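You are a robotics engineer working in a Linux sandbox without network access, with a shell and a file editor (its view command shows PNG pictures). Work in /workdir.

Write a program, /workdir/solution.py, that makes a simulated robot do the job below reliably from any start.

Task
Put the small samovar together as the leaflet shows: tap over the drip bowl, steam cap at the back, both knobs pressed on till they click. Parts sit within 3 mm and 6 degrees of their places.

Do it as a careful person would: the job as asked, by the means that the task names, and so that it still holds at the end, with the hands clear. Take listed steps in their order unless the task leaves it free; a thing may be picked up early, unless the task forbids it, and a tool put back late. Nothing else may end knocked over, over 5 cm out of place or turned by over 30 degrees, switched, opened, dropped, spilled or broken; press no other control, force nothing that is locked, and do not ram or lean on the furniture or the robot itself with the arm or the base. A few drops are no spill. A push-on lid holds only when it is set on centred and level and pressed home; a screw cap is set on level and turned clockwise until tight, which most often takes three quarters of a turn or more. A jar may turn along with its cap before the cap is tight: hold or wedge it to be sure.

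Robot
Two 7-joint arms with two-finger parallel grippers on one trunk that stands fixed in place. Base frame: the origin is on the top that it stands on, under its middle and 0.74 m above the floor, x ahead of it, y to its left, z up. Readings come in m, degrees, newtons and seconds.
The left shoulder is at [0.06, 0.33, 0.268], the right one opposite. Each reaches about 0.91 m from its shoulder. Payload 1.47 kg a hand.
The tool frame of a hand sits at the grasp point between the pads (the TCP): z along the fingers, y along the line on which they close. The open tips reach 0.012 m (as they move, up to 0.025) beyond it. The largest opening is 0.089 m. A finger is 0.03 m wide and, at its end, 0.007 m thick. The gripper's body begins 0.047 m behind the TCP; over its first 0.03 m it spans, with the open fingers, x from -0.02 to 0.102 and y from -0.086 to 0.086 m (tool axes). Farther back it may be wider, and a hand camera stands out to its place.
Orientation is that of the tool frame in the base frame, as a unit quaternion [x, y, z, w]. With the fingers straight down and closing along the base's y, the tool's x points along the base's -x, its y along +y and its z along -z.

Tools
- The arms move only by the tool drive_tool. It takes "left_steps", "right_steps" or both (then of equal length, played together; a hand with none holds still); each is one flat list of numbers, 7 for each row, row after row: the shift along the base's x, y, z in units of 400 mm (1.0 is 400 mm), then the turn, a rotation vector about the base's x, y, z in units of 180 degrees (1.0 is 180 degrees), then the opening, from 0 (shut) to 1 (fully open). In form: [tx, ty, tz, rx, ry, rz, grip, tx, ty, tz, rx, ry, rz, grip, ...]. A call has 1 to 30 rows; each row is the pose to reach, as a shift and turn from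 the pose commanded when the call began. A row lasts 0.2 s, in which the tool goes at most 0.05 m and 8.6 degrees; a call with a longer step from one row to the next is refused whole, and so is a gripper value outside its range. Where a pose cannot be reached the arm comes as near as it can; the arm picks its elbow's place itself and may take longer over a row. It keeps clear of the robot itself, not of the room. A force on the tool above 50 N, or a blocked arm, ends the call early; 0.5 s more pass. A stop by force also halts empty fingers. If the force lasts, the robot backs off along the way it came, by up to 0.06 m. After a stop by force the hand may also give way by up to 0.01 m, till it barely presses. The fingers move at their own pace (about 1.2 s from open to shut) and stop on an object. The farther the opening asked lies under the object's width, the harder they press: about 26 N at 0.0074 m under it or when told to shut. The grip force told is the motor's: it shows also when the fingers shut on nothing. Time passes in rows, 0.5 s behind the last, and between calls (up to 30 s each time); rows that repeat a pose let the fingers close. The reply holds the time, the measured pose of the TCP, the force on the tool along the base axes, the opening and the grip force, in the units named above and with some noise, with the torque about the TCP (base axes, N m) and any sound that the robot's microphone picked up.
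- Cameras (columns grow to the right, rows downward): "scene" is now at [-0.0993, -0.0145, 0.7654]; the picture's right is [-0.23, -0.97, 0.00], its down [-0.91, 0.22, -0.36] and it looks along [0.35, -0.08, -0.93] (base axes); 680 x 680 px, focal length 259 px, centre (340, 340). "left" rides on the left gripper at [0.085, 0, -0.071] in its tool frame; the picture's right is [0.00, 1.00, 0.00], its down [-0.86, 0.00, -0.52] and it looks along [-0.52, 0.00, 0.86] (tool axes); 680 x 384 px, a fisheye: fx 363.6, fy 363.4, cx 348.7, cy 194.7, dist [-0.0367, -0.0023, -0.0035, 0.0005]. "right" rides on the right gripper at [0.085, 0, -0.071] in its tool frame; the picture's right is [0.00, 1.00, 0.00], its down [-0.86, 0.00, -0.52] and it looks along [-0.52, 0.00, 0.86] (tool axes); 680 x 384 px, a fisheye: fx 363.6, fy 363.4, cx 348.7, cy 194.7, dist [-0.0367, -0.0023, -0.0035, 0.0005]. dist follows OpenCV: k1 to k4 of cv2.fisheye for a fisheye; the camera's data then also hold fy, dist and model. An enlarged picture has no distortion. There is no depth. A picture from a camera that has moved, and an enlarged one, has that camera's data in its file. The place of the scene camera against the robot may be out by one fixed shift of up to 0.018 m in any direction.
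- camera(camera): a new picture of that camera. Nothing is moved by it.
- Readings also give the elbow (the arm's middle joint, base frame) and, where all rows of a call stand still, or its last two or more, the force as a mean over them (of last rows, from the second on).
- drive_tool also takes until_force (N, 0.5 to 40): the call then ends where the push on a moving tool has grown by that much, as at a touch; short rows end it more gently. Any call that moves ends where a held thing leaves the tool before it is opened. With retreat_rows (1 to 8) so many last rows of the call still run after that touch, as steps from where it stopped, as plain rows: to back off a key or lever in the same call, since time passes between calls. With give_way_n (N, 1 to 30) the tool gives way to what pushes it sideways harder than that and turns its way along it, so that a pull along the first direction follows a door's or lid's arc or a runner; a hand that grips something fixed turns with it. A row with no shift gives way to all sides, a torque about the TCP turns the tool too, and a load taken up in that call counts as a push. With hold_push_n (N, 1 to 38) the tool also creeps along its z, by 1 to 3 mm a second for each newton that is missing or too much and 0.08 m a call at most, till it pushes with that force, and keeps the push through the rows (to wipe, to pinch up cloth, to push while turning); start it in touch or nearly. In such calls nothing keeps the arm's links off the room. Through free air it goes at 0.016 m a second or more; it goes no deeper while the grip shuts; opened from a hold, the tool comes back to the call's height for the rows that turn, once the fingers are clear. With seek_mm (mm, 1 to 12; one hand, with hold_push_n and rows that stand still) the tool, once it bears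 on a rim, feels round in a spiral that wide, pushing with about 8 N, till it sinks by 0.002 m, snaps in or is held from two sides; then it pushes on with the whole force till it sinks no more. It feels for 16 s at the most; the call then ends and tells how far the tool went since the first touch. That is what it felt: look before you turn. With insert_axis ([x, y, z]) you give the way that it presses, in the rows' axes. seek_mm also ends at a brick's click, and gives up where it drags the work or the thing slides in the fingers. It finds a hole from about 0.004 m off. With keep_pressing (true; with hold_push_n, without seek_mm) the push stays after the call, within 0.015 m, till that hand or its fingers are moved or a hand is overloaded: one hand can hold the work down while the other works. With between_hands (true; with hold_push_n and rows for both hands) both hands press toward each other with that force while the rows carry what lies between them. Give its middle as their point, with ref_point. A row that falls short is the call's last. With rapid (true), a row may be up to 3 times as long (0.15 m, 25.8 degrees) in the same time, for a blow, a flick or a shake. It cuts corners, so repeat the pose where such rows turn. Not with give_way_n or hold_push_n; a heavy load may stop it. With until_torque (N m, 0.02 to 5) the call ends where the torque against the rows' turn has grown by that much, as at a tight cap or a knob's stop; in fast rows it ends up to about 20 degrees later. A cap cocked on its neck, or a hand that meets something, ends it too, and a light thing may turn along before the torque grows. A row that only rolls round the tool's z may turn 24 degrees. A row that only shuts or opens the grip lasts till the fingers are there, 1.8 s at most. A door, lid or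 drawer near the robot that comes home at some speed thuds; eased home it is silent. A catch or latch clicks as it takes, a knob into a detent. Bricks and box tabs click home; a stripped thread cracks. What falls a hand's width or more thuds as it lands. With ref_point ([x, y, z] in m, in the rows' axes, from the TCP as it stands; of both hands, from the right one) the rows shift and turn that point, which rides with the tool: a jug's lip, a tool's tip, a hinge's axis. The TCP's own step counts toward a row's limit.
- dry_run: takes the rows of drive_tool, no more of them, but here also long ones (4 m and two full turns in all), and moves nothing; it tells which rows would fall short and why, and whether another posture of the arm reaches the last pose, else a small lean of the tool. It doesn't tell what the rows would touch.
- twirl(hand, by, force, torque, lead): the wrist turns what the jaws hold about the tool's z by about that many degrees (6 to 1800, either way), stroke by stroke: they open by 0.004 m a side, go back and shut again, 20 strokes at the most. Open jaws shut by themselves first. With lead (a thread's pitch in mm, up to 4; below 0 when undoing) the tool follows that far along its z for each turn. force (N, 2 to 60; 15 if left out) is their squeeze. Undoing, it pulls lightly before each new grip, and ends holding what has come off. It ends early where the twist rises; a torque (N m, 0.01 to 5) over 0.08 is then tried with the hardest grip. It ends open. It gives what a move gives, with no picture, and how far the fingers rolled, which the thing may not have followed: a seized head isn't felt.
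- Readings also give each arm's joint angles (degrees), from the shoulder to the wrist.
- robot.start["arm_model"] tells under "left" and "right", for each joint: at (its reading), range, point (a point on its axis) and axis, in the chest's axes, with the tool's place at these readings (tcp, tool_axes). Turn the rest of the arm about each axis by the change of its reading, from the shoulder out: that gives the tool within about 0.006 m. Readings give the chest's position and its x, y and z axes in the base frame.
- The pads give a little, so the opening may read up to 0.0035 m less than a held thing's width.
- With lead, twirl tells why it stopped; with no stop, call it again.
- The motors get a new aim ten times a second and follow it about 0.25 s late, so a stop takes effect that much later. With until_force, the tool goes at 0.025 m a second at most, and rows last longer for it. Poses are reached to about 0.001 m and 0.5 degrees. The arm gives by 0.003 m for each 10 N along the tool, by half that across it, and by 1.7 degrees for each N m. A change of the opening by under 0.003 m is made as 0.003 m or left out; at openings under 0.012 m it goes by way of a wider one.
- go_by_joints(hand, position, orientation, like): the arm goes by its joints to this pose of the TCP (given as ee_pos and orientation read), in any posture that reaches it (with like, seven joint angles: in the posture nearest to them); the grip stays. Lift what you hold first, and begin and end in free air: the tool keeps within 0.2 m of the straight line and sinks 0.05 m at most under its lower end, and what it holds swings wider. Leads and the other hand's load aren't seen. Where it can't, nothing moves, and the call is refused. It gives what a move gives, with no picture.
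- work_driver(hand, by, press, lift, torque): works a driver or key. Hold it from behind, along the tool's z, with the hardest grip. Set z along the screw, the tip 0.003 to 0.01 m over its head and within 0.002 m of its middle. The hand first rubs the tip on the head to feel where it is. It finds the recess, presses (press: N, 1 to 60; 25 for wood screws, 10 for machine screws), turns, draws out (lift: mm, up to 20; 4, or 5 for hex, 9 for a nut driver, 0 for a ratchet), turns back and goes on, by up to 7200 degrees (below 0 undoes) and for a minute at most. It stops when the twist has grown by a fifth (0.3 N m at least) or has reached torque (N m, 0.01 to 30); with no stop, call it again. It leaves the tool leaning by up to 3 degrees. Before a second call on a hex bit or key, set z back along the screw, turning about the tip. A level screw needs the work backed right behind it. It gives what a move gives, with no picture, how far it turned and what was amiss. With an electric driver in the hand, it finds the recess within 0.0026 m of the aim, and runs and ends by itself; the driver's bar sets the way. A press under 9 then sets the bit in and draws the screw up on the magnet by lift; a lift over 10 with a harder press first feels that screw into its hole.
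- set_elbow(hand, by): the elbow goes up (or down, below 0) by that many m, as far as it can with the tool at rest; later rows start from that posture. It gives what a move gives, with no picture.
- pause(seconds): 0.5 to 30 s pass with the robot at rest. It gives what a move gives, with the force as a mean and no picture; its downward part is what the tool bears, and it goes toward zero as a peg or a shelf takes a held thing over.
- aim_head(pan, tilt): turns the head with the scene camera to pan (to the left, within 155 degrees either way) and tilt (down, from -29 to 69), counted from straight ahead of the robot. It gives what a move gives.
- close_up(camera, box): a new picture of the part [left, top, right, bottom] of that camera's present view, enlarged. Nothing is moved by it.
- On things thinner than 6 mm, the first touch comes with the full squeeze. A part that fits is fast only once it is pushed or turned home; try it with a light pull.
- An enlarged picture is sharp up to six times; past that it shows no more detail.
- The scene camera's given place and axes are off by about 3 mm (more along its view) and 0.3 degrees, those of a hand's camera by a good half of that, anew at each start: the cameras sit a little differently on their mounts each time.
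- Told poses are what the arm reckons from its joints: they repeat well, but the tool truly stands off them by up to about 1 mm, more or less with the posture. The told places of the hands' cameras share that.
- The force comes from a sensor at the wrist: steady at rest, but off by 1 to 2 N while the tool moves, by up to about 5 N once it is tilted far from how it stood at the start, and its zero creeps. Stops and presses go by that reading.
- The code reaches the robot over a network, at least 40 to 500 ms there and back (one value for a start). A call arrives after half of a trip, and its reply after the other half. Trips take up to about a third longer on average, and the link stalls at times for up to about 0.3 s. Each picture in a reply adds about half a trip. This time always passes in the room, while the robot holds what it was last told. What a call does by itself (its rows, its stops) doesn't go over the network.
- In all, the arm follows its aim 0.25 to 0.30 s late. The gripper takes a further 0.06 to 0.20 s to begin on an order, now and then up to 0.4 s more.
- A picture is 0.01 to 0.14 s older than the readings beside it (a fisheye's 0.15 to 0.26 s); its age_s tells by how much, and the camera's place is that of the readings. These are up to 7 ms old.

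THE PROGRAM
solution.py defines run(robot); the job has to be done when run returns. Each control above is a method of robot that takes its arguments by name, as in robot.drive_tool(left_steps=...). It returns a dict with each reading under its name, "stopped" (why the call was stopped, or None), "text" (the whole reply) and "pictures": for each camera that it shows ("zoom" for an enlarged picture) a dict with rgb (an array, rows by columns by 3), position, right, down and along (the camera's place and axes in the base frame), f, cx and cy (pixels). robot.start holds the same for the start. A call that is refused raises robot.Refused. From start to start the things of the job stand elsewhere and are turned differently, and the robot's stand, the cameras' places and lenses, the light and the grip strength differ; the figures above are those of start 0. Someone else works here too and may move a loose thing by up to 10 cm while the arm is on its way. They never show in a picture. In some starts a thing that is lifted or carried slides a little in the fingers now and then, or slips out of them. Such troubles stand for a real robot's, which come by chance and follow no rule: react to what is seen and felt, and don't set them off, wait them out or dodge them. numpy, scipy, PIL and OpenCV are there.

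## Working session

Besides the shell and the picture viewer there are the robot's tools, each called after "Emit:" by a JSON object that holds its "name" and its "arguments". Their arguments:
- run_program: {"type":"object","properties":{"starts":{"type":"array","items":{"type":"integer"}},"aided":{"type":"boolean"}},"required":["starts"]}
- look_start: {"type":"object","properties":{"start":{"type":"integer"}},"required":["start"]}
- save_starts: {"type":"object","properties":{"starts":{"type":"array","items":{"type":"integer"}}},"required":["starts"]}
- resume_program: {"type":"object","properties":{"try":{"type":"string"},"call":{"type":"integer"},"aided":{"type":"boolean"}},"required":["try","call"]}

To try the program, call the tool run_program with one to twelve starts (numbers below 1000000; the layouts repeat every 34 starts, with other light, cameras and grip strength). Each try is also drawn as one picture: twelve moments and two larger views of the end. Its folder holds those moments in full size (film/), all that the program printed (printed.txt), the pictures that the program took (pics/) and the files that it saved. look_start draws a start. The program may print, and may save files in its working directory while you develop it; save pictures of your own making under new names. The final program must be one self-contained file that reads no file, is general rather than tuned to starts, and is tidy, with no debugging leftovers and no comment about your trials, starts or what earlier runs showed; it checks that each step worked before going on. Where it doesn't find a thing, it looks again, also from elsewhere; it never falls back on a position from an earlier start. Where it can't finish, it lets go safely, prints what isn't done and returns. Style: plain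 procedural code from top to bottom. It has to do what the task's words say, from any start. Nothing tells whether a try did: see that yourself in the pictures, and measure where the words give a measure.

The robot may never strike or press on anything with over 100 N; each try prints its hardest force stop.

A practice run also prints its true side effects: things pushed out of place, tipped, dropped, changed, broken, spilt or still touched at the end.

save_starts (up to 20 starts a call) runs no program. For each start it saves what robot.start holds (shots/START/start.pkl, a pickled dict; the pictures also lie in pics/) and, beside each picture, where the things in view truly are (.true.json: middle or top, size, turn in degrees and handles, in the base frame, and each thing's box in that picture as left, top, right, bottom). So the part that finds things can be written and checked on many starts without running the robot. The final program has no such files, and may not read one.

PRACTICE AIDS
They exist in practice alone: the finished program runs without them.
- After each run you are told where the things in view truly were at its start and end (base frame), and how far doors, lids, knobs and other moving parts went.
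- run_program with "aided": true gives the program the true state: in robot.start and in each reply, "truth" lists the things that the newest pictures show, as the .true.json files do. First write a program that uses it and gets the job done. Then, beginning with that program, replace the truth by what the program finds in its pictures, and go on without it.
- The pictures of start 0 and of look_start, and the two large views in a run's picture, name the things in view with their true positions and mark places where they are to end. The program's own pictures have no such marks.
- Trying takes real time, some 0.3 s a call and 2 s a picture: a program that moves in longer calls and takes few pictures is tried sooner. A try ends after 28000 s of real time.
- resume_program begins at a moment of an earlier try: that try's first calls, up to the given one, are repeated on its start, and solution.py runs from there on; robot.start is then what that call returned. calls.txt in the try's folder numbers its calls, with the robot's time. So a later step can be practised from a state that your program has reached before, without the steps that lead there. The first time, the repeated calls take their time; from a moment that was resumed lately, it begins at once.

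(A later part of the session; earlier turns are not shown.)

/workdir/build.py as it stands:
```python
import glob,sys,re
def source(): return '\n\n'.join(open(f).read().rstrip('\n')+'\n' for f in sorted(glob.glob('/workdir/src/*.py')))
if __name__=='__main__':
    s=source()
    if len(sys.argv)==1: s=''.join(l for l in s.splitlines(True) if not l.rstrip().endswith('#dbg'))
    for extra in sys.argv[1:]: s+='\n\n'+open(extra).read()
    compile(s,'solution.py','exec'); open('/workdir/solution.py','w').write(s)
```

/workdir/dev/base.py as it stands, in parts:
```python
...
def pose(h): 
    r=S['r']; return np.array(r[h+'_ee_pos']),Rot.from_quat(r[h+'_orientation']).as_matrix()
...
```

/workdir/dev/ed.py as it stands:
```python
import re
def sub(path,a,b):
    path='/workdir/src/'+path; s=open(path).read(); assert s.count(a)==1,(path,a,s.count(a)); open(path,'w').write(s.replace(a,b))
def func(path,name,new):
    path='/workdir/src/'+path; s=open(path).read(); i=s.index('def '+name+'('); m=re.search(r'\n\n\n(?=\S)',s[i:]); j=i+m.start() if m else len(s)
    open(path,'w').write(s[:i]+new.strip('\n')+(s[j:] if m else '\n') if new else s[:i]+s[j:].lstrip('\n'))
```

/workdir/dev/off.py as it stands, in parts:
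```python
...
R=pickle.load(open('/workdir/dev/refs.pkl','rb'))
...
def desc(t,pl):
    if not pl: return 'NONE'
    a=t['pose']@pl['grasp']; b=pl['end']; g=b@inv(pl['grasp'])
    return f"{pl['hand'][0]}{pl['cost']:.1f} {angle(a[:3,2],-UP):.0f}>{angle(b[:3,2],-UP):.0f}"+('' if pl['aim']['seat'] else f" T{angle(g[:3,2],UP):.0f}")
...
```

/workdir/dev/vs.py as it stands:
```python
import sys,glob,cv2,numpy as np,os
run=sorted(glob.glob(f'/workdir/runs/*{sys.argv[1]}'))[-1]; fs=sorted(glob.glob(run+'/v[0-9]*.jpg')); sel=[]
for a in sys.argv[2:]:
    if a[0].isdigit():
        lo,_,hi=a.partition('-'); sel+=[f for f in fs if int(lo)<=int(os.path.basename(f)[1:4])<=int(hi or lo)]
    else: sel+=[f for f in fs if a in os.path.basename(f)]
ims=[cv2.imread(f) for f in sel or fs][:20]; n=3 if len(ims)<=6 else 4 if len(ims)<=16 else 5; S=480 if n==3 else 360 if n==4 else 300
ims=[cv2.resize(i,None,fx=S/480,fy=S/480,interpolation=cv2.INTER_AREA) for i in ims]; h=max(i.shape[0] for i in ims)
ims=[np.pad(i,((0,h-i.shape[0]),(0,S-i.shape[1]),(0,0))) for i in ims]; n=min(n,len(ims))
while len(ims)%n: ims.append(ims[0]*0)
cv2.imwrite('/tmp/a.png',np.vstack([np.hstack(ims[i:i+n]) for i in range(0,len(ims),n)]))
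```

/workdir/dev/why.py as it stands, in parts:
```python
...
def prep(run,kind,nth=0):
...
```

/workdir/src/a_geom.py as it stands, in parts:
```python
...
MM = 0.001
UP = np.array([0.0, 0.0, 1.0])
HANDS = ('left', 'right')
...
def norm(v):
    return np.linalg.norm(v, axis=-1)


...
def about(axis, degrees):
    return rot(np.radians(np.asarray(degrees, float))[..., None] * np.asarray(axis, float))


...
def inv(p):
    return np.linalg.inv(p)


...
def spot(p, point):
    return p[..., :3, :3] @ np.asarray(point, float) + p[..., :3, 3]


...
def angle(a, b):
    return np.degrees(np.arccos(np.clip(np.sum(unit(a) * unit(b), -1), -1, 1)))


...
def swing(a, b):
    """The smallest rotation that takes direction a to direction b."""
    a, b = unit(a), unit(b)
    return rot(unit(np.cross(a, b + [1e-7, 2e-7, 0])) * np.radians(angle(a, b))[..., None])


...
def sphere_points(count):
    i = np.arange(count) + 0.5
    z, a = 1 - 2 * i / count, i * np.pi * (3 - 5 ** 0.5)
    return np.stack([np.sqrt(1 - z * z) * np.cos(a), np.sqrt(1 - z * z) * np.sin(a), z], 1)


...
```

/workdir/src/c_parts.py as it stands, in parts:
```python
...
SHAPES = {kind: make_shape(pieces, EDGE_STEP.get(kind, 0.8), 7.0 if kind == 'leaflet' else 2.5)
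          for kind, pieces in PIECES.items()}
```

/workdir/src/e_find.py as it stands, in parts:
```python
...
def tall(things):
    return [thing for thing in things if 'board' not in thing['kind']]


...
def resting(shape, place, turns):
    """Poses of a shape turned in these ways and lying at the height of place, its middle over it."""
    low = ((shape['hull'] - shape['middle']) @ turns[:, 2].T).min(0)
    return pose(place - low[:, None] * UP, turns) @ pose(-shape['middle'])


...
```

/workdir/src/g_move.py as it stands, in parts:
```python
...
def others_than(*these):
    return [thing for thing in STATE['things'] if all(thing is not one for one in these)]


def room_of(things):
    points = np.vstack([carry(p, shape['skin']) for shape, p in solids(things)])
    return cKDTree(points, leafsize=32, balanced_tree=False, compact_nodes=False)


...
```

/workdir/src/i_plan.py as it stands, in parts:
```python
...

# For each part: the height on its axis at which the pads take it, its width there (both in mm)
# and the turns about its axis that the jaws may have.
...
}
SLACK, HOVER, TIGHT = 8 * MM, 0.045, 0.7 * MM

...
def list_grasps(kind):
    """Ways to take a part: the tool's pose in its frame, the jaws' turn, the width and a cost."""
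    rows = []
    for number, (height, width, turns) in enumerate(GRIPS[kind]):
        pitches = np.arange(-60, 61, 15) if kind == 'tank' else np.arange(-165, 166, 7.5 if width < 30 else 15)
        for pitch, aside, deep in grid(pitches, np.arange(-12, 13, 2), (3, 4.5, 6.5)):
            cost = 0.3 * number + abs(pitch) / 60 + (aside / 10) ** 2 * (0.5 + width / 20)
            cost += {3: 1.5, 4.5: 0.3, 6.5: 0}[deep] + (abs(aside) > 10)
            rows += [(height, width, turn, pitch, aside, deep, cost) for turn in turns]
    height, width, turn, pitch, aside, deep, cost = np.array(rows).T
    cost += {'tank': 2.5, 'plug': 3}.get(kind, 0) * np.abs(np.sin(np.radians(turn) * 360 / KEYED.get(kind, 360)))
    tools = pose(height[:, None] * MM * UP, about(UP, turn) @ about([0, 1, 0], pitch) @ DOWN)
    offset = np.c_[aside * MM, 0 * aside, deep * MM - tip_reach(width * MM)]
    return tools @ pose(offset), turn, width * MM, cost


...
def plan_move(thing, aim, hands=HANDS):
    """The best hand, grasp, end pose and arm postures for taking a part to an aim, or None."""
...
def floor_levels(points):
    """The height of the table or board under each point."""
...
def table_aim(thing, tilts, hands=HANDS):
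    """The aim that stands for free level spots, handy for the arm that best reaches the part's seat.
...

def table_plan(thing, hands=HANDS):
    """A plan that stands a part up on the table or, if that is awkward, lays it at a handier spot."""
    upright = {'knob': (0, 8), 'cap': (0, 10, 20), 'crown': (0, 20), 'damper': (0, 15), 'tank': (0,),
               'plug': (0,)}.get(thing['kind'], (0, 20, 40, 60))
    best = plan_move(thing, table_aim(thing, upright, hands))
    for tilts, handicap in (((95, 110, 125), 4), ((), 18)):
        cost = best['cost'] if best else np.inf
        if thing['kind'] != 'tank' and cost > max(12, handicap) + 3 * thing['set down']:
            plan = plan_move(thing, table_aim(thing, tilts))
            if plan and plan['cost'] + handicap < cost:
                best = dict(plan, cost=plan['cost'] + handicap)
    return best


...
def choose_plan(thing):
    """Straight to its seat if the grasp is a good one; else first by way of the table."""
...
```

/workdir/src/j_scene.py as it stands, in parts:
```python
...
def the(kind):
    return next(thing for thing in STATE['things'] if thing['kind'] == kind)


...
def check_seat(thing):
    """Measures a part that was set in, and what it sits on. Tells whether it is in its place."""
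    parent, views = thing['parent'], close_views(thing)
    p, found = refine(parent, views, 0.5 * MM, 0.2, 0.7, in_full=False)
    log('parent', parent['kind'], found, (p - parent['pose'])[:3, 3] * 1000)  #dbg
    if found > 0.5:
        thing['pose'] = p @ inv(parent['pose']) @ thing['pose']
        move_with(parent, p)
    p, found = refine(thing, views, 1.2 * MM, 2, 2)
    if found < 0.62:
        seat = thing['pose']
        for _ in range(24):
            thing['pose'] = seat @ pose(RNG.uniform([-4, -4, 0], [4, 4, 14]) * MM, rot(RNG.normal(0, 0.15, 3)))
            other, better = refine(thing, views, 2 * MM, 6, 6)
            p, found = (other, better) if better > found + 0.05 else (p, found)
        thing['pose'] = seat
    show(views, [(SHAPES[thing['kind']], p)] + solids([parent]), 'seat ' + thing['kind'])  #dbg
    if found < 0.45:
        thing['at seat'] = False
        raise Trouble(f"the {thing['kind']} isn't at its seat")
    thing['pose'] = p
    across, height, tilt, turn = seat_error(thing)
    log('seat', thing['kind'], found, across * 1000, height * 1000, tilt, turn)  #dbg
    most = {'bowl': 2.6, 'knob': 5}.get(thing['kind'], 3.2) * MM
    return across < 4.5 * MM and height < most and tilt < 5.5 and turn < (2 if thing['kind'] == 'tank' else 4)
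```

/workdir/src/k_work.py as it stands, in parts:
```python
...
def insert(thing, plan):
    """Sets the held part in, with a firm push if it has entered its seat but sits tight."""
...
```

```bash
cd /workdir/dev && cat > flip.py <<'E'
from why import *
COMZ={'grate':5.4,'bowl':12.5,'cover':8.5,'cap':10.5,'knob':13.8,'crown':17.5,'damper':13,'plug':27,'tank':68}
DIRS=sphere_points(20000); TREE=cKDTree(DIRS)
def rest_up(kind,up):
    H=SHAPES[kind]['hull']-[0,0,COMZ[kind]*MM]
    for _ in range(200):
        c=np.vstack([up,DIRS[TREE.query_ball_point(up,0.06)]]+[v for v in (UP,-UP) if norm(v-up)<.06]); h=-(H@c.T).min(0); i=h.argmin()
        if i==0: break
        up=c[i]
    return up
def drop(t,g):
    up=rest_up(t['kind'],g[2,:3]); R=swing(g[:3,:3]@up,UP)@g[:3,:3]
    m=spot(g,SHAPES[t['kind']]['middle'])*[1,1,0]; m[2]=floor_levels(m[None])[0]
    t['pose']=resting(SHAPES[t['kind']],m,R[None])[0]
def stable(kind):
    out={}
    for d in sphere_points(300):
        u=rest_up(kind,d); out.setdefault(int(round(angle(u,UP)/8)),[]).append(u)
    return [(v[0],len(v)/3) for k,v in sorted(out.items())]
if __name__=='__main__':
  rng=np.random.default_rng(int(sys.argv[2]) if len(sys.argv)>2 else 0)
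  for item in sys.argv[1].split(','):
    kind,_,least=item.partition(':')
    for up,share in stable(kind):
        if angle(up,UP)<float(least or 5): continue
        line=f'{kind} t{angle(up,UP):.0f} {share:.0f}%'
        for run in ('3','10'):
            t=prep(run,kind); room=room_of(tall(others_than(t))); t0=time.time()
            while True:
                m=the('foot')['pose'][:3,3]+rng.uniform([-.12,-.25,0],[.1,.25,0]); m[2]=0
                if room.query(m+.02*UP)[0]>SHAPES[kind]['radius']+.02 and np.ptp(floor_levels(m+about(UP,np.arange(0,360,45))[:,:,0]*SHAPES[kind]['radius']))==0: break
            drop(t,pose(m,about(UP,rng.uniform(0,360))@swing(up,UP))@pose(-SHAPES[kind]['middle'])); line+=' |'
            for i in range(5):
                pl=choose_plan(t); line+=' '+desc(t,pl)
                if not pl or pl['aim']['seat']: break
                t['set down']+=1; drop(t,pl['end']@inv(pl['grasp'])); line+=f"={angle(t['pose'][:3,2],UP):.0f},"
            line+=f' ({time.time()-t0:.0f}s)'
        print(line,flush=True)
E
export OMP_NUM_THREADS=1 OPENBLAS_NUM_THREADS=1; (timeout 570 python flip.py bowl,grate,cap,knob > /tmp/f1.txt 2>&1 &) ; timeout 570 python flip.py crown,damper,plug,cover,tank > /tmp/f2.txt 2>&1; cat /tmp/f1.txt /tmp/f2.txt
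```

```text
bowl t62 55% | l3.0 33>30 (3s) | r2.4 48>15 (2s)
bowl t180 24% | l17.9 30>25 T125=180, r18.0 45>25 T110=62, l2.7 33>30 (18s) | l18.3 45>25 T110=62, r3.1 33>30 (10s)
grate t122 59% | r11.9 7>80 T40=0, r0.7 0>0 (6s) | r9.6 7>25 T95=122, r10.8 9>73 T40=0, r0.9 0>0 (11s)
grate t180 1% | l18.7 0>0 T180=180, l19.0 0>0 T180=180, l19.0 0>0 T180=180, r18.7 0>0 T180=180, l18.9 0>0 T180=180, (85s) | l21.3 10>10 T180=180, l19.2 0>0 T180=180, r18.8 0>0 T180=180, l19.0 0>0 T180=180, l18.9 0>0 T180=180, (39s)
cap t90 64% | l8.4 10>63 T20=0, r1.1 0>0 (18s) | l8.4 53>18 T20=0, l0.9 0>0 (15s)
cap t126 23% | r7.4 13>3 T110=90, r8.0 8>63 T20=0, r0.9 0>0 (39s) | NONE (6s)
cap t180 1% | l9.3 45>10 T125=127, l13.9 67>40 T20=0, r0.9 0>0 (19s) | l9.3 37>18 T125=125, r14.0 65>40 T20=0, l0.8 0>0 (15s)
knob t80 44% | r5.9 42>38 T0=0, r0.4 0>0 (17s) | l5.7 50>30 T0=0, l0.4 0>0 (9s)
knob t92 17% | r10.3 48>37 T8=0, r0.5 0>0 (6s) | l8.6 32>52 T8=0, l0.4 0>0 (15s)
knob t92 19% | r8.9 62>30 T0=0, r0.5 0>0 (16s) | l12.7 19>20 T95=93, l7.0 48>37 T8=0, l0.4 0>0 (20s)
knob t150 11% | r8.5 8>18 T125=92, r7.6 69>23 T0=0, r0.5 0>0 (35s) | l9.8 15>10 T125=92, r8.2 62>30 T0=0, l0.5 0>0 (27s)
knob t178 4% | r11.5 47>10 T125=92, r6.5 62>30 T0=0, r0.4 0>0 (34s) | l11.4 44>10 T125=93, l7.6 48>37 T8=0, l0.4 0>0 (24s)
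crown t85 58% | l4.5 25>60 T0=0, r0.4 0>0 (12s) | r4.0 55>30 T0=0, l0.5 0>0 (9s)
crown t180 20% | l15.9 15>40 T125=85, l4.5 40>45 T0=0, r0.4 0>0 (18s) | l15.7 15>40 T125=85, r4.4 40>45 T0=0, l0.5 0>0 (13s)
damper t59 18% | l2.2 37>23 (2s) | r2.7 38>22 (2s)
damper t112 60% | l9.0 16>18 T95=111, r8.5 36>75 T0=0, r0.5 0>0 (19s) | l9.2 7>10 T95=112, l6.9 2>18 T95=112, r8.8 22>75 T15=0, l0.5 0>0 (26s)
damper t180 2% | r18.6 0>0 T180=180, r18.7 0>0 T180=180, r18.5 0>0 T180=180, r18.7 0>0 T180=180, r18.5 0>0 T180=180, (133s) | l19.2 0>0 T180=180, l18.4 0>0 T180=180, l18.5 0>0 T180=180, l18.6 0>0 T180=180, r18.5 0>0 T180=180, (60s)
plug t77 17% | r4.3 56>23 T0=0, r4.2 0>0 (14s) | NONE (1s)
plug t99 59% | r13.3 13>18 T95=100, r12.5 48>53 T0=0, r4.3 0>0 (12s) | l27.8 40>40 T99=99, l12.5 24>75 T0=0, r3.6 0>0 (7s)
plug t100 24% | r11.8 63>38 T0=0, r4.3 0>0 (9s) | l11.9 33>68 T0=0, r3.5 0>0 (5s)
cover t180 51% | NONE (4s) | NONE (1s)
```

```bash
cd /workdir && for f in runs/0[23]*_start*/log.txt; do awk -v f=$f '$2=="gripped"{g=$1} /TROUBLE.*slipped/{printf "%s:%s+%d  ",substr(f,6,11),$5,$1-g}' $f; done; echo; cd dev; cat > /tmp/t6.py <<'E'
import sys; sys.path.insert(0,'/workdir/dev')
from flip import *
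print([(round(angle(u,UP)),round(s)) for u,s in stable('tank')])
E
export OMP_NUM_THREADS=1 OPENBLAS_NUM_THREADS=1; time python /tmp/t6.py
```

```text
025_start1/:slipped+4  025_start10:slipped+60  025_start3/:slipped+6  030_start10:slipped+9  030_start14:slipped+11  030_start17:slipped+6  030_start17:slipped+13  030_start18:slipped+8  030_start3/:slipped+8  030_start3/:slipped+26  032_start1/:slipped+6  032_start10:slipped+4  032_start10:slipped+10  032_start19:slipped+6  032_start19:slipped+7  032_start9/:slipped+7  032_start9/:slipped+4  032_start9/:slipped+3  032_start9/:slipped+4  032_start9/:slipped+4  032_start9/:slipped+4  032_start9/:slipped+4  037_start29:slipped+6  037_start30:slipped+4  037_start30:slipped+7  037_start36:slipped+8  037_start37:slipped+3  037_start37:slipped+5  037_start37:slipped+4  
[(0, 5), (51, 17), (67, 14), (89, 35), (113, 23), (124, 0), (135, 4), (180, 1)]
real	0m0.976s
user	0m0.913s
sys	0m0.056s
```

```bash
cd /workdir && python - <<'E'
import sys; sys.path.insert(0,'/workdir/dev')
from ed import *
s=open('/workdir/src/i_plan.py').read()
a=s.index('# For each part: the height'); b=s.index('SLACK, HOVER')
s=s[:a]+'''# The grips on each part: the height on its axis at which the pads take it, its width there
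# (both in mm), the turns about its axis that the jaws may have, and a cost.
ANY_TURN = range(0, 360, 15)
GRIPS = {
    'grate': [(27, 14.8, ANY_TURN, 0), (2.4, 49.4, ANY_TURN, 5)],
    'bowl': [(26, 55.6, ANY_TURN, 0), (3, 35.3, ANY_TURN, 3)],
    'tank': [(139, 39.5, ANY_TURN, 0)],
    'plug': [(39, 4.6, (0, 180), 0), (37.6, 26.8, (84, 90, 96, 264, 270, 276), 0.3)],
    'cover': [(20, 54, ANY_TURN, 0)],
    'cap': [(9, 17.8, ANY_TURN, 0), (13, 17.8, ANY_TURN, 0.3)],
    'knob': [(16, 19, ANY_TURN, 0), (19.5, 19, ANY_TURN, 0.3)],
    'crown': [(35, 59, ANY_TURN, 0), (4, 52, ANY_TURN, 5)],
    'damper': [(32, 17.7, ANY_TURN, 0), (9, 39.7, ANY_TURN, 6)],
}
# The tilts at which each part may be let go on the table: to come to stand, and to come to lie.
TILTS = {
    'grate': ((0, 20, 40, 60), (110, 125)), 'bowl': ((0, 20, 40), (65, 80, 95)), 'tank': ((0,), None),
    'plug': ((0,), (95, 110)), 'cover': ((0, 20, 40, 60), None), 'cap': ((0, 10, 20), (95, 110)),
    'knob': ((0, 8), (95, 110, 125)), 'crown': ((0, 20), (85, 100, 115)),
    'damper': ((0, 15), (60, 110, 125)),
}
'''+s[b:]
open('/workdir/src/i_plan.py','w').write(s)
sub('i_plan.py',"for number, (height, width, turns) in enumerate(GRIPS[kind]):","for height, width, turns, extra in GRIPS[kind]:")
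sub('i_plan.py',"cost = 0.3 * number + abs(pitch)","cost = extra + abs(pitch)")
func('i_plan.py','table_plan','''def table_plan(thing, hands=HANDS):
    """A plan that stands a part up on the table or, if that is awkward, lays it at a handier spot."""
    standing, lying = TILTS[thing['kind']]
    best = plan_move(thing, table_aim(thing, standing, hands))
    for tilts, handicap in ((lying, 4 + 2 * thing['set down']), ((), 18 + 5 * thing['set down'])):
        cost = best['cost'] if best else np.inf
        if thing['kind'] != 'tank' and tilts is not None and cost > max(12 + 3 * thing['set down'], handicap):
            plan = plan_move(thing, table_aim(thing, tilts))
            if plan and plan['cost'] + handicap < cost:
                best = dict(plan, cost=plan['cost'] + handicap)
    return best
''')
E
cd dev; sed -i "s/line+=' |'$/line+=f' |{m[:2].round(2)}'/" flip.py
export OMP_NUM_THREADS=1 OPENBLAS_NUM_THREADS=1; (timeout 570 python flip.py bowl,grate,cap,crown > /tmp/f1.txt 2>&1 &) ; timeout 570 python flip.py damper,plug,tank:80 > /tmp/f2.txt 2>&1; cat /tmp/f1.txt /tmp/f2.txt
```

```text
bowl t62 55% |[ 0.25 -0.07] l3.0 33>30 (3s) |[ 0.29 -0.09] r2.4 48>15 (2s)
bowl t180 24% |[0.47 0.02] l15.1 15>70 T95=62, l2.7 33>30 (11s) |[0.31 0.02] l15.0 15>70 T95=62, r2.3 47>15 (7s)
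grate t122 59% |[ 0.43 -0.08] l9.0 7>10 T110=122, l11.2 10>73 T40=0, r0.7 0>0 (25s) |[0.26 0.01] r9.3 7>10 T110=122, r11.3 10>73 T40=0, r0.9 0>0 (17s)
grate t180 1% |[0.34 0.  ] r13.8 45>25 T110=122, r11.3 5>80 T40=0, r0.7 0>0 (31s) |[0.21 0.29] r13.9 30>25 T125=122, l11.5 10>73 T40=0, r0.4 0>0 (15s)
cap t90 64% |[ 0.4  -0.01] l8.2 10>63 T20=0, r1.0 0>0 (14s) |[0.32 0.39] l8.4 53>18 T20=0, l0.9 0>0 (14s)
cap t126 23% |[0.46 0.  ] r7.4 13>3 T110=90, r9.2 60>20 T10=0, r0.9 0>0 (33s) |[0.16 0.31] NONE (4s)
cap t180 1% |[ 0.25 -0.11] l9.7 60>10 T110=90, l7.9 60>10 T20=0, r1.0 0>0 (26s) |[ 0.27 -0.08] l9.8 60>10 T110=90, l7.9 9>63 T20=0, l1.0 0>0 (19s)
crown t85 58% |[ 0.45 -0.44] r4.4 41>45 T0=0, r0.4 0>0 (10s) |[0.31 0.02] l4.4 27>60 T0=0, l0.6 0>0 (6s)
crown t180 20% |[ 0.45 -0.45] r14.2 45>20 T115=85, r4.0 55>30 T0=0, r0.4 0>0 (17s) |[ 0.3  -0.09] l14.3 45>20 T115=85, r4.1 43>45 T0=0, l0.5 0>0 (16s)
damper t59 18% |[ 0.39 -0.34] r7.5 39>68 T15=0, r0.5 0>0 (10s) |[0.29 0.36] l2.6 37>22 (2s)
damper t112 60% |[ 0.37 -0.01] l8.4 67>45 T0=0, r0.5 0>0 (13s) |[ 0.3  -0.08] r8.6 22>75 T15=0, l0.5 0>0 (7s)
damper t180 2% |[ 0.34 -0.46] r16.0 45>25 T110=112, r7.5 67>45 T0=0, r0.4 0>0 (26s) |[0.33 0.4 ] l16.1 30>25 T125=112, l8.3 22>75 T15=0, l0.4 0>0 (20s)
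plug t77 17% |[ 0.44 -0.36] r6.4 42>38 T0=0, r4.2 0>0 (8s) |[0.25 0.37] l6.4 49>30 T0=0, r3.4 0>0 (7s)
plug t99 59% |[ 0.46 -0.  ] r10.0 3>3 T95=100, r12.0 63>38 T0=0, r4.2 0>0 (13s) |[0.2  0.28] l12.9 54>45 T0=0, r3.5 0>0 (7s)
plug t100 24% |[ 0.27 -0.11] l11.6 55>45 T0=0, r4.4 0>0 (8s) |[0.12 0.34] NONE (1s)
```

```bash
cd /workdir/dev; python - <<'E'
s=open('flip.py').read()
s=s.replace("+.02 and np.ptp(","+.02-.04*(kind=='tank') and (kind=='tank' or np.ptp(").replace("*SHAPES[kind]['radius']))==0: break","*SHAPES[kind]['radius']))==0) and m[0]>.2: break")
open('flip.py','w').write(s)
E
export OMP_NUM_THREADS=1 OPENBLAS_NUM_THREADS=1; (timeout 570 python off.py 0 > /tmp/f1.txt 2>&1 &) ; timeout 400 python flip.py tank:40 > /tmp/f2.txt 2>&1; cat /tmp/f2.txt; timeout 170 python off.py 1;  cat /tmp/f1.txt
```

```text
tank t51 17% |[ 0.25 -0.07] l4.8 21>30 T0=0, r0.7 0>0 (7s) |[0.31 0.37] l5.5 36>15 T0=0, l0.5 0>0 (5s)
tank t67 14% |[ 0.33 -0.03] l4.6 52>15 T0=0, r0.7 0>0 (8s) |[0.21 0.39] NONE (7s)
tank t89 35% |[0.38 0.02] l7.2 45>45 T0=0, r0.7 0>0 (8s) |[0.27 0.37] l8.7 60>30 T0=0, l0.4 0>0 (6s)
tank t113 23% |[0.28 0.01] NONE (6s) |[0.21 0.37] l17.3 70>45 T0=0, l0.7 0>0 (5s)
tank t124 0% |[ 0.25 -0.1 ] NONE (1s) |[0.24 0.33] l11.3 64>60 T0=0, l0.6 0>0 (3s)
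tank t135 4% |[ 0.27 -0.04] NONE (1s) |[0.3  0.35] l11.7 75>60 T0=0, l0.4 0>0 (2s)
tank t180 1% |[ 0.33 -0.02] NONE (0s) |[0.25 0.39] NONE (0s)
start1 |gra(0) r0.8 0>0 |bow(0) r1.1 0>0 |tan(0) l1.2 0>0 |plu(0) r0.7 0>0 T0 l3.6 0>0 |cov(0) r0.7 0>0 |cap(0) r1.1 0>0 |kno(43) r3.3 6>45 |kno(94) r7.1 56>30 T8 r0.5 0>0 |cro(0) r2.3 15>15 |dam(22) r1.1 22>0 t59
start3 |gra(0) r0.6 0>0 |bow(25) l2.4 19>15 |tan(1) r1.0 1>0 |plu(0) r1.0 0>0 T0 r4.3 0>0 |cov(0) r0.4 0>0 |cap(0) r1.5 7>8 |kno(144) r9.9 18>3 T125 r4.4 55>38 T0 r0.6 0>0 |kno(94) r9.2 27>60 T8 r0.5 0>0 |cro(17) r3.2 14>30 |dam(0) r0.5 0>0 t84
start0 |gra(19) r2.0 12>8 |bow(0) r2.8 30>30 |tan(0) l0.5 0>0 |plu(0) r1.1 0>0 T0 l3.1 0>0 |cov(0) r0.6 0>0 |cap(0) r1.3 0>0 |kno(180) r13.0 45>10 T125 r4.5 63>30 T0 l1.1 0>0 |kno(93) r8.3 4>3 T95 r5.0 55>38 T0 l0.6 0>0 |cro(0) r2.3 15>15 |dam(0) r1.8 0>0 t101
start2 |gra(0) r0.7 0>0 |bow(0) r0.8 0>0 |tan(0) l1.1 0>0 |plu(0) r0.6 0>0 T0 l2.7 0>0 |cov(9) r0.7 9>0 |cap(0) r1.3 7>8 |kno(93) r6.9 55>38 T0 r0.6 0>0 |kno(93) r8.2 26>60 T8 r0.4 0>0 |cro(0) r0.6 0>0 |dam(0) r0.7 0>0 t70
```

```bash
cd /workdir; awk '$1>250 && $1<700' runs/037_start36/log.txt | grep -v -E " (path|held) " | cut -c1-130; grep -B7 -A3 "finds no way" runs/037_start40/log.txt | cut -c1-140
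```

```text
272 inspect tank 2 0.81 0.83 [0.3588 0.2338 0.0089 t0.1 y86.7]
272 plan tank left 0.98 True 0.05 0.37 [0.39 -0.20 0.20] None
286 before grasp 0.92 [-1.44 1.09 -0.18]
290 at grasp [-0.15 -0.06 0.33] 0.19
292 gripped 40.00 39.50 [0.70 0.40 0.50]
302 target 0.97 [0.16 -0.64 -0.01]
305 target 0.97 [-0.15 -0.04 0.01]
311 inserted 0 0 [-0.17 0.33 0.31] [-0.10 -0.10 1.30]
311 height 0.34
338 parent foot 0.96 [0.41 -0.26 -0.11]
338 seat tank 0.90 0.45 -0.46 0.38 0.36
354 inspect plug 2 0.76 0.70 [0.5052 -0.6408 0.0082 t1.0 y-78.0]
354 plan plug right 0.67 False 1.05 0.00 [0.27 0.03 0.07] None
379 before grasp 0.87 [0.37 0.39 -0.03]
383 at grasp [-0.32 0.12 0.01] 0.27
385 gripped 5.20 4.60 [-0.60 0.20 0.20]
400 set down None [0.24 0.15 0.50]
412 inspect plug 2 0.75 0.67 [0.2715 0.0289 0.0069 t0.3 y-89.9]
412 plan plug left 2.92 True 0.34 0.14 [0.39 -0.11 0.14] 2.17
436 before grasp 0.82 [-0.70 -0.37 0.14]
440 at grasp [0.34 -0.02 0.20] 0.14
442 gripped 26.50 26.80 [0.50 0.10 0.60]
461 steady 0.93 [-0.62 0.23 0.11]
468 flue 40.00 [-0.30 0.20 0.00]
480 target 0.61 [0.69 -0.81 0.27]
482 target 0.60 [-0.23 0.43 0.01]
486 inserted 0 0 [0.45 -0.57 14.86] [0.30 0.20 0.70]
487   push 14.86 [-0.40 0.00 3.20]
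488   push 14.76 [-1.60 2.30 7.00]
490   push 13.76 [-0.50 0.70 6.50]
491   push 11.66 [-0.40 0.80 7.00]
492   push 9.56 [-0.40 0.70 7.20]
494   push 7.96 [-0.10 0.20 6.60]
495   push 5.16 [-0.10 -0.10 5.90]
496   push 3.76 [-0.30 0.60 6.70]
498   push 1.46 [0.80 -0.50 6.30]
499   push 0.96 [-1.20 1.70 9.40]
500   push 0.86 [-0.50 0.40 11.10]
502 height 1.60
532 parent tank 0.61 [-0.20 -0.37 0.36]
532 seat plug 0.72 0.57 -0.12 1.51 1.56
547 inspect cover 2 0.76 0.82 [0.4182 -0.3975 0.0069 t9.1 y80.5]
547 plan cover right 0.55 True 9.09 0.27 [0.39 -0.20 0.19] None
557 before grasp 0.93 [-0.15 -0.26 0.06]
562 at grasp [-0.14 -0.87 -0.28] 0.23
564 gripped 54.10 54.00 [-1.90 0.70 0.80]
577 target 0.86 [0.62 -0.18 -0.13]
578 target 0.84 [-0.22 -0.11 -0.10]
590 inserted 0 0 [-0.46 -0.56 -0.91] [0.20 -0.10 -0.30]
590 height 2.74
593   push 1.04 [0.20 0.10 -0.30]
594   push -0.26 [-0.10 -0.10 0.80]
596   push -0.36 [-0.80 -0.60 4.60]
597   push -0.16 [-0.90 -0.10 8.00]
598   push -0.16 [-3.00 -0.80 12.10]
600 height -0.24
615 parent tank 0.78 [-0.03 0.40 -0.61]
615 seat cover 0.88 1.38 -0.19 0.10 7.46
631 parent tank 0.76 [0.07 -0.01 0.24]
631 seat cover 0.81 1.29 0.52 0.60 7.31
631 TROUBLE not seated
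631 plan cover right 0.11 True 0.39 0.21 [0.39 -0.20 0.19] None
642 before grasp 0.89 [0.02 -0.27 -0.62]
647 at grasp [0.52 0.41 0.26] 0.21
648 gripped 54.10 54.00 [-1.20 0.20 0.40]
657 target 0.88 [0.36 -0.52 -0.10]
658 target 0.85 [0.00 0.02 -0.11]
670 inserted 0 0 [-0.60 0.05 0.14] [0.30 0.20 0.90]
670 height -0.22
687 parent tank 0.80 [0.29 -0.08 -0.01]
687 seat cover 0.88 0.84 0.02 0.21 0.35
307 seat tank 0.88 1.18 -0.71 0.45 0.37
321 inspect plug 2 0.73 0.65 [0.2634 -0.5689 0.0095 t0.4 y-154.8]
321 plan plug right 2.82 True 0.40 0.30 [0.43 -0.25 0.14] 2.33
332 before grasp 0.86 [0.41 -0.26 -0.24]
336 at grasp [0.06 0.12 -0.16] 0.21
338 gripped 26.40 26.80 [0.40 -0.60 0.20]
345 path left None [73 12.00 1.00 111 -57 45 -84]
345 TROUBLE the left arm finds no way
346 plan plug right 3.23 True 0.67 0.30 [0.43 -0.25 0.14] 2.86
348 path left 3 [75 8.00 2.00 129 -115 50 141]
360 steady 0.89 [2.27 0.35 0.15]
--
562 height 0.19
565 path right 3 [22 -42 3.00 146 2.00 76 -6.00]
580 parent cover 0.70 [0.22 -0.18 -0.85]
580 seat cap 0.76 0.93 1.24 1.00 0
591 inspect knob 2 0.76 0.72 [0.2808 -0.4359 0.0192 t94.4 y-9.8]
591 plan knob left 8.82 False 64.65 22.00 [0.24 -0.02 0.04] None
612 path left None [51 64 39 97 18.00 -44 -54]
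612 TROUBLE the left arm finds no way
641 inspect knob 2 0.79 0.76 [0.2810 -0.4359 0.0193 t93.6 y12.8]
641 plan knob right 8.46 False 48.64 37.00 [0.40 -0.48 0.04] None
656 path right 4 [-5.00 29 51 164 111 -67 14.00]
```

```bash
cd /workdir; awk '$1>560 && $1<680' runs/037_start36/log.txt | grep -E " held " | cut -c1-130; ls runs/037_start36/*cover*.jpg | sed 's/.*\///' | tr '\n' ' '; cat runs/03[2-7]_start*/log.txt | awk '$2=="held" && NF>3{gsub(/[\[\]]/,""); if ($4*$4+$5*$5+$6*$6>9 || $7*$7+$8*$8+$9*$9>12) print}' | head -40
```

```text
577 held 0.84 [0.48 0.35 3.92] [0.01 0.07 0.25]
578 held 0.83 [-0.23 -0.08 0.06] [0.00 -0.03 0.58]
590 held 0.76 [-1.01 -0.21 -3.60] [0.06 -0.23 0.73]
600 held 0.70 [0.42 0.35 0.48] [0.05 0.42 -0.13]
657 held 0.89 [-0.76 0.59 0.14] [-0.34 -0.10 0.18]
658 held 0.90 [-0.86 0.09 0.01] [-0.24 -0.22 0.16]
670 held 0.85 [-1.34 -0.01 0.38] [-0.21 0.24 0.07]
v035_inspect_cover.jpg v036_inspect_cover.jpg v037_pick_cover.jpg v038_over_cover.jpg v039_over_cover.jpg v040_seat_cover.jpg v041_seat_cover.jpg v042_seat_cover.jpg v043_seat_cover.jpg v044_pick_cover.jpg v045_over_cover.jpg v046_over_cover.jpg v047_seat_cover.jpg v048_seat_cover.jpg 485 held 0.86 0.47 0.18 10.42 -0.19 1.60 -6.62
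823 held 0.94 1.10 0.25 -0.14 3.71 0.18 0.00
390 held 0.93 0.10 -0.31 5.71 -0.55 -0.47 0.14
644 held 0.76 -4.00 -0.14 2.27 0.22 -3.78 -0.00
833 held 0.83 -0.98 0.07 -3.69 0.61 -0.24 -0.00
358 held 0.90 0.60 0.29 3.98 -0.77 -0.48 0.12
1053 held 0.90 -0.09 0.64 6.94 -0.02 -0.86 5.79
1223 held 0.97 3.85 0.28 -0.21 -0.74 1.02 -0.00
1368 held 0.88 4.17 0.08 1.46 0.03 -0.68 -0.00
1469 held 0.92 -0.76 0.59 0.72 -0.17 4.18 -0.00
848 held 0.74 -2.80 0.38 4.90 0.83 -0.72 0.00
968 held 0.84 -1.18 0.72 -0.48 -0.34 4.58 0.01
1054 held 0.87 -1.34 0.95 -4.57 0.45 -2.02 -0.00
908 held 0.87 -0.37 0.16 -4.44 -0.14 -1.69 0.01
891 held 0.95 0.99 -0.25 -0.17 0.00 5.71 -0.00
1401 held 0.63 -0.63 -0.31 -4.57 0.78 -3.22 -0.00
258 held 0.88 -0.25 -0.28 0.74 -0.53 3.48 -0.00
370 held 0.85 0.49 -0.19 -0.38 -0.40 -3.68 0.00
263 held 0.85 -2.18 -0.10 -7.62 0.31 0.97 -0.00
1324 held 0.84 -6.36 -0.14 -2.58 1.16 -0.35 -0.24
637 held 0.83 1.50 -0.44 2.08 0.10 0.60 -4.29
812 held 0.92 0.63 -0.37 3.38 -0.38 1.20 -0.03
302 held 0.91 0.40 0.64 7.60 -0.44 1.72 0.71
396 held 0.83 -0.99 0.14 9.95 -0.06 2.08 0.00
577 held 0.84 0.48 0.35 3.92 0.01 0.07 0.25
590 held 0.76 -1.01 -0.21 -3.60 0.06 -0.23 0.73
893 held 0.81 1.29 0.01 1.33 0.32 -3.91 0.00
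224 held 0.93 -0.89 -0.01 -0.31 2.18 2.84 0.01
748 held 0.90 -2.29 0.13 2.13 1.43 -1.62 -0.02
896 held 0.90 -2.58 0.83 3.49 -2.26 -4.11 0.00
914 held 0.94 0.61 -0.13 -5.11 0.80 1.42 0.00
294 held 0.91 0.47 -0.40 0.62 0.24 4.46 0.04
639 held 0.94 1.06 -0.21 -0.14 -0.07 5.77 -0.00
835 held 0.88 -0.41 -0.45 -5.64 -0.39 4.78 0.04
```

```bash
cd /workdir; python dev/vs.py 037_start36 38 39 45; cat src/d_fit.py
```

```text
# ---------------------------------------------------------------- pictures and edge fitting

def make_view(picture, mend=np.eye(4), hides=(), balls=np.zeros((0, 4))):
    """A picture with its camera's pose, moved by mend, and the things and balls in its way."""
    axes = Rotation.from_matrix(np.array([picture[k] for k in ('right', 'down', 'along')]).T)
    view = dict(picture, camera=mend @ pose(picture['position'], axes.as_matrix()))
    view['image'] = cv2.GaussianBlur(picture['rgb'].astype(np.float32), (0, 0), 0.9)
    view.update(hides=list(hides), balls=balls)
    return view


def project(view, points):
    p = (np.asarray(points, float) - view['camera'][:3, 3]) @ view['camera'][:3, :3]
    if view.get('model') == 'fisheye':
        r = np.hypot(p[..., 0], p[..., 1]) + 1e-12
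        t = np.minimum(np.arctan2(r, p[..., 2]), 1.5)
        scale = t * np.polyval([*view['dist'][::-1], 1], t * t) / r
    else:
        scale = 1 / np.maximum(p[..., 2], 1e-3)
    focal = np.array([view['f'], view.get('fy', view['f'])])
    return p[..., :2] * scale[..., None] * focal + [view['cx'] - 0.5, view['cy'] - 0.5]


def rays(view, pixels):
    focal = np.array([view['f'], view.get('fy', view['f'])])
    p = (np.asarray(pixels, float) - [view['cx'] - 0.5, view['cy'] - 0.5]) / focal
    r = t = norm(p)[..., None] + 1e-12
    if view.get('model') == 'fisheye':
        for _ in range(6):
            t = r / np.polyval([*view['dist'][::-1], 1], t * t)
    else:
        t = np.arctan(r)
    return np.concatenate([p / r * np.sin(t), np.cos(t)], -1) @ view['camera'][:3, :3].T


def inside(view, pixels, margin=2):
    size = np.array(view['rgb'].shape[1::-1])
    return np.all((pixels >= margin) & (pixels <= size - 1 - margin), -1)


def sample(image, pixels):
    pixels = np.asarray(pixels, np.float32)
    return cv2.remap(image, pixels[..., 0], pixels[..., 1], cv2.INTER_LINEAR,
                     borderMode=cv2.BORDER_REPLICATE)


def hidden(points, eye, things):
    """Which points lie behind one of the things, given as (shape, pose), seen from the eye."""
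    out = np.zeros(len(points), bool)
    for shape, p in things:
        local, local_eye = carry(inv(p), points), spot(inv(p), eye)
        way = unit(local - local_eye)
        near = np.flatnonzero(norm(np.cross(shape['middle'] - local_eye, way)) < shape['radius'])
        if len(near):
            out[near] |= cast(shape, local_eye, way[near])[0] < norm(local[near] - local_eye) - MM
    return out


def unseen(view, points, things=()):
    """Which points the robot or one of the things hides in a view."""
    eye, balls = view['camera'][:3, 3], view['balls']
    along = unit(points - eye) @ (balls[:, :3] - eye).T
    behind = (norm(balls[:, :3] - eye) ** 2 - along ** 2 < balls[:, 3] ** 2) & (along > 0)
    behind &= along < norm(points - eye)[:, None]
    return behind.any(1) | hidden(points, eye, view['hides'] + list(things))


def edge_matches(view, things, pivot, reach, hides):
    """For the edges of things: how they move with a change of pose, and the picture's edges near."""
    eye, rows = view['camera'][:3, 3], []
    for k, (shape, p) in enumerate(things):
        point, tangent = outline(shape, spot(inv(p), eye))
        point, tangent = carry(p, point), tangent @ p[:3, :3].T
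        blocked = unseen(view, point, list(hides) + things[:k] + things[k + 1:])
        rows.append(np.stack([point, tangent], 1)[~blocked])
    point, tangent = np.concatenate(rows).transpose(1, 0, 2)
    pixel = project(view, point)
    keep = inside(view, pixel) & (norm(np.cross(tangent, unit(point - eye))) > 0.25)
    if keep.sum() < 8:
        return None
    point, tangent, pixel = point[keep], tangent[keep], pixel[keep]
    slope = np.stack([project(view, point + d * 1e-5) - pixel for d in np.eye(3)], 2) / 1e-5
    along = unit(np.einsum('nij,nj->ni', slope, tangent))
    across = along[:, ::-1] * [1, -1]
    gain = np.einsum('ni,nij->nj', across, slope)
    per_metre = np.median(norm(gain))
    half = int(max(6, reach * per_metre + 2))
    line = pixel[:, None] + np.arange(-half, half + 1)[:, None] * across[:, None]
    strip = sum(sample(view['image'], line + d * along[:, None]) for d in (-2, 0, 2)) / 3
    change = norm(strip[:, 2:] - strip[:, :-2])
    left, mid, right = change[:, :-2], change[:, 1:-1], change[:, 2:]
    peak = mid / (strip[:, 2:-2].mean(2) + 16) * ((mid > left) & (mid >= right))
    peak *= inside(view, line[:, 2:-2], 1)
    where = np.arange(2 - half, half - 1) + np.clip(
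        0.5 * (right - left) / (np.abs(2 * mid - left - right) + 1e-9), -0.5, 0.5)
    best = np.argsort(-peak, 1)[:, :5]
    peak, where = np.take_along_axis(peak, best, 1), np.take_along_axis(where, best, 1)
    weight = peak ** 3 / (peak ** 3 + 0.07 ** 3) * (0.7 + 0.3 * np.minimum(peak / 0.4, 1))
    way = gain / per_metre
    return (np.hstack([way, np.cross(point - pivot, way)]), where / per_metre, weight,
            np.full(len(way), max(0.8 / per_metre, 0.12 * MM)))


def fit(things, views, reach, spread, hides=(), pivot=None, rounds=3, starts=12):
    """Moves things, given as (shape, pose), as one body till their edges lie on the pictures'.

    reach is how far an edge may be off. spread (6) is how far the body may be off along and
    about the base's axes, or rows of such ways. Returns the move and the share of the edges
    that were found.
    """
    shape, first = things[0]
    pivot = spot(first, shape['middle']) if pivot is None else pivot
    ways = np.diag(spread) if np.ndim(spread) == 1 else np.asarray(spread)
    ways = ways * [1, 1, 1, np.pi / 180, np.pi / 180, np.pi / 180]
    total, move, found = np.zeros(len(ways)), np.eye(4), 0.0
    for _ in range(rounds):
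        now = [(s, move @ p) for s, p in things]
        matches = [edge_matches(v, now, spot(move, pivot), reach, hides) for v in views]
        if not any(matches):
            return move, 0.0
        slope, offset, weight, blur = map(np.concatenate, zip(*filter(None, matches)))
        slope = slope @ ways.T
        pairs = (slope[:, :, None] * slope[:, None]).reshape(len(slope), -1)
        steps = RNG.normal(size=(starts, len(ways))) * np.linspace(0, 1, starts)[:, None] ** 0.5
        steps *= np.minimum(1.5, 0.4 * reach / np.sqrt(np.mean(slope ** 2, 0) + 1e-14))
        for width in reach * np.geomspace(0.35, 0.08, 10):
            sigma = np.maximum(width, blur)
            miss = offset - (steps @ slope.T)[..., None]
            w = weight * np.exp(-0.5 * (miss / sigma[:, None]) ** 2)
            trust = 0.15 / (w.sum(2) + 0.25) / sigma ** 2
            lhs = ((trust * w.sum(2)) @ pairs).reshape(starts, len(ways), -1) + np.eye(len(ways))
            rhs = (trust * np.sum(w * miss, 2)) @ slope - total - steps
            steps = steps + 1.4 * np.linalg.solve(lhs, rhs[..., None])[..., 0]
        miss = (offset - (steps @ slope.T)[..., None]) / np.maximum(2 * blur, width)[:, None]
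        hits = np.minimum((weight * np.exp(-0.5 * miss ** 2)).max(2) / 0.7, 1)
        best = np.argmax(0.3 * hits.sum(1) - 0.5 * norm(total + steps) ** 2)
        total, found = total + steps[best], hits[best].mean()
        twist = total @ ways
        move = pose(pivot + twist[:3], rot(twist[3:])) @ pose(-pivot)
        reach = max(0.5 * reach, 0.8 * MM)
    return move, found
```

View /tmp/a.png

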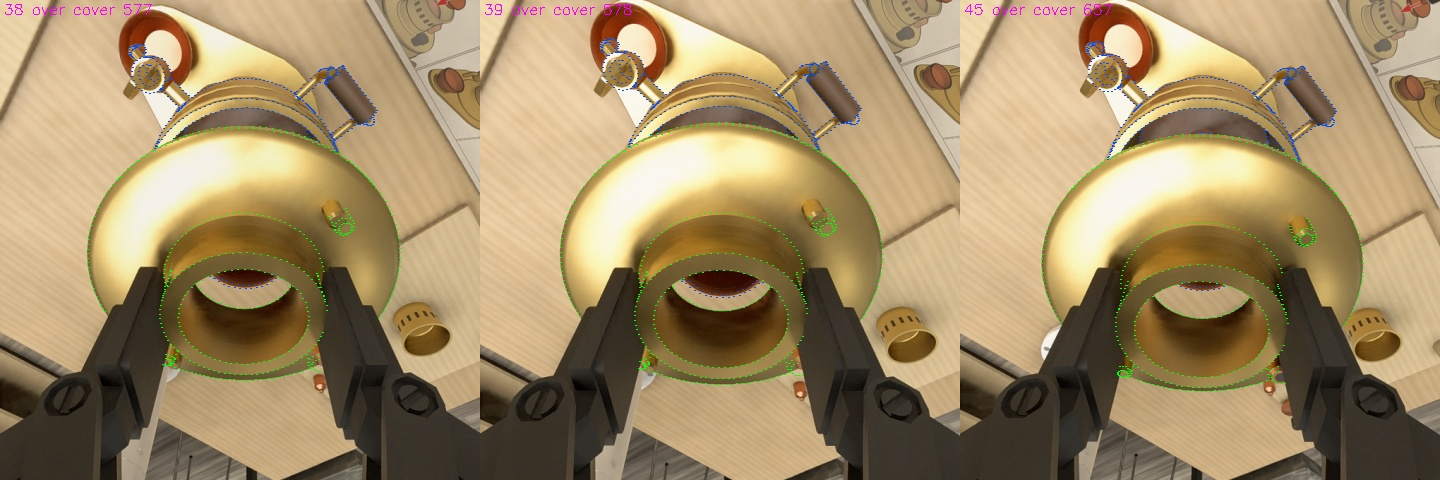

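```bash
cd /workdir && python - <<'E'
import sys; sys.path.insert(0,'/workdir/dev')
from ed import *
sub('j_scene.py',"turn < (2 if thing['kind'] == 'tank' else 4)","turn < (4 if thing['kind'] == 'plug' else 2.2)")
E
cat /tmp/f1.txt | cut -c1-330 | tail -n +3; pkill -f off.py; python build.py dev/x_dbg.py
```

```text
(no output)
```

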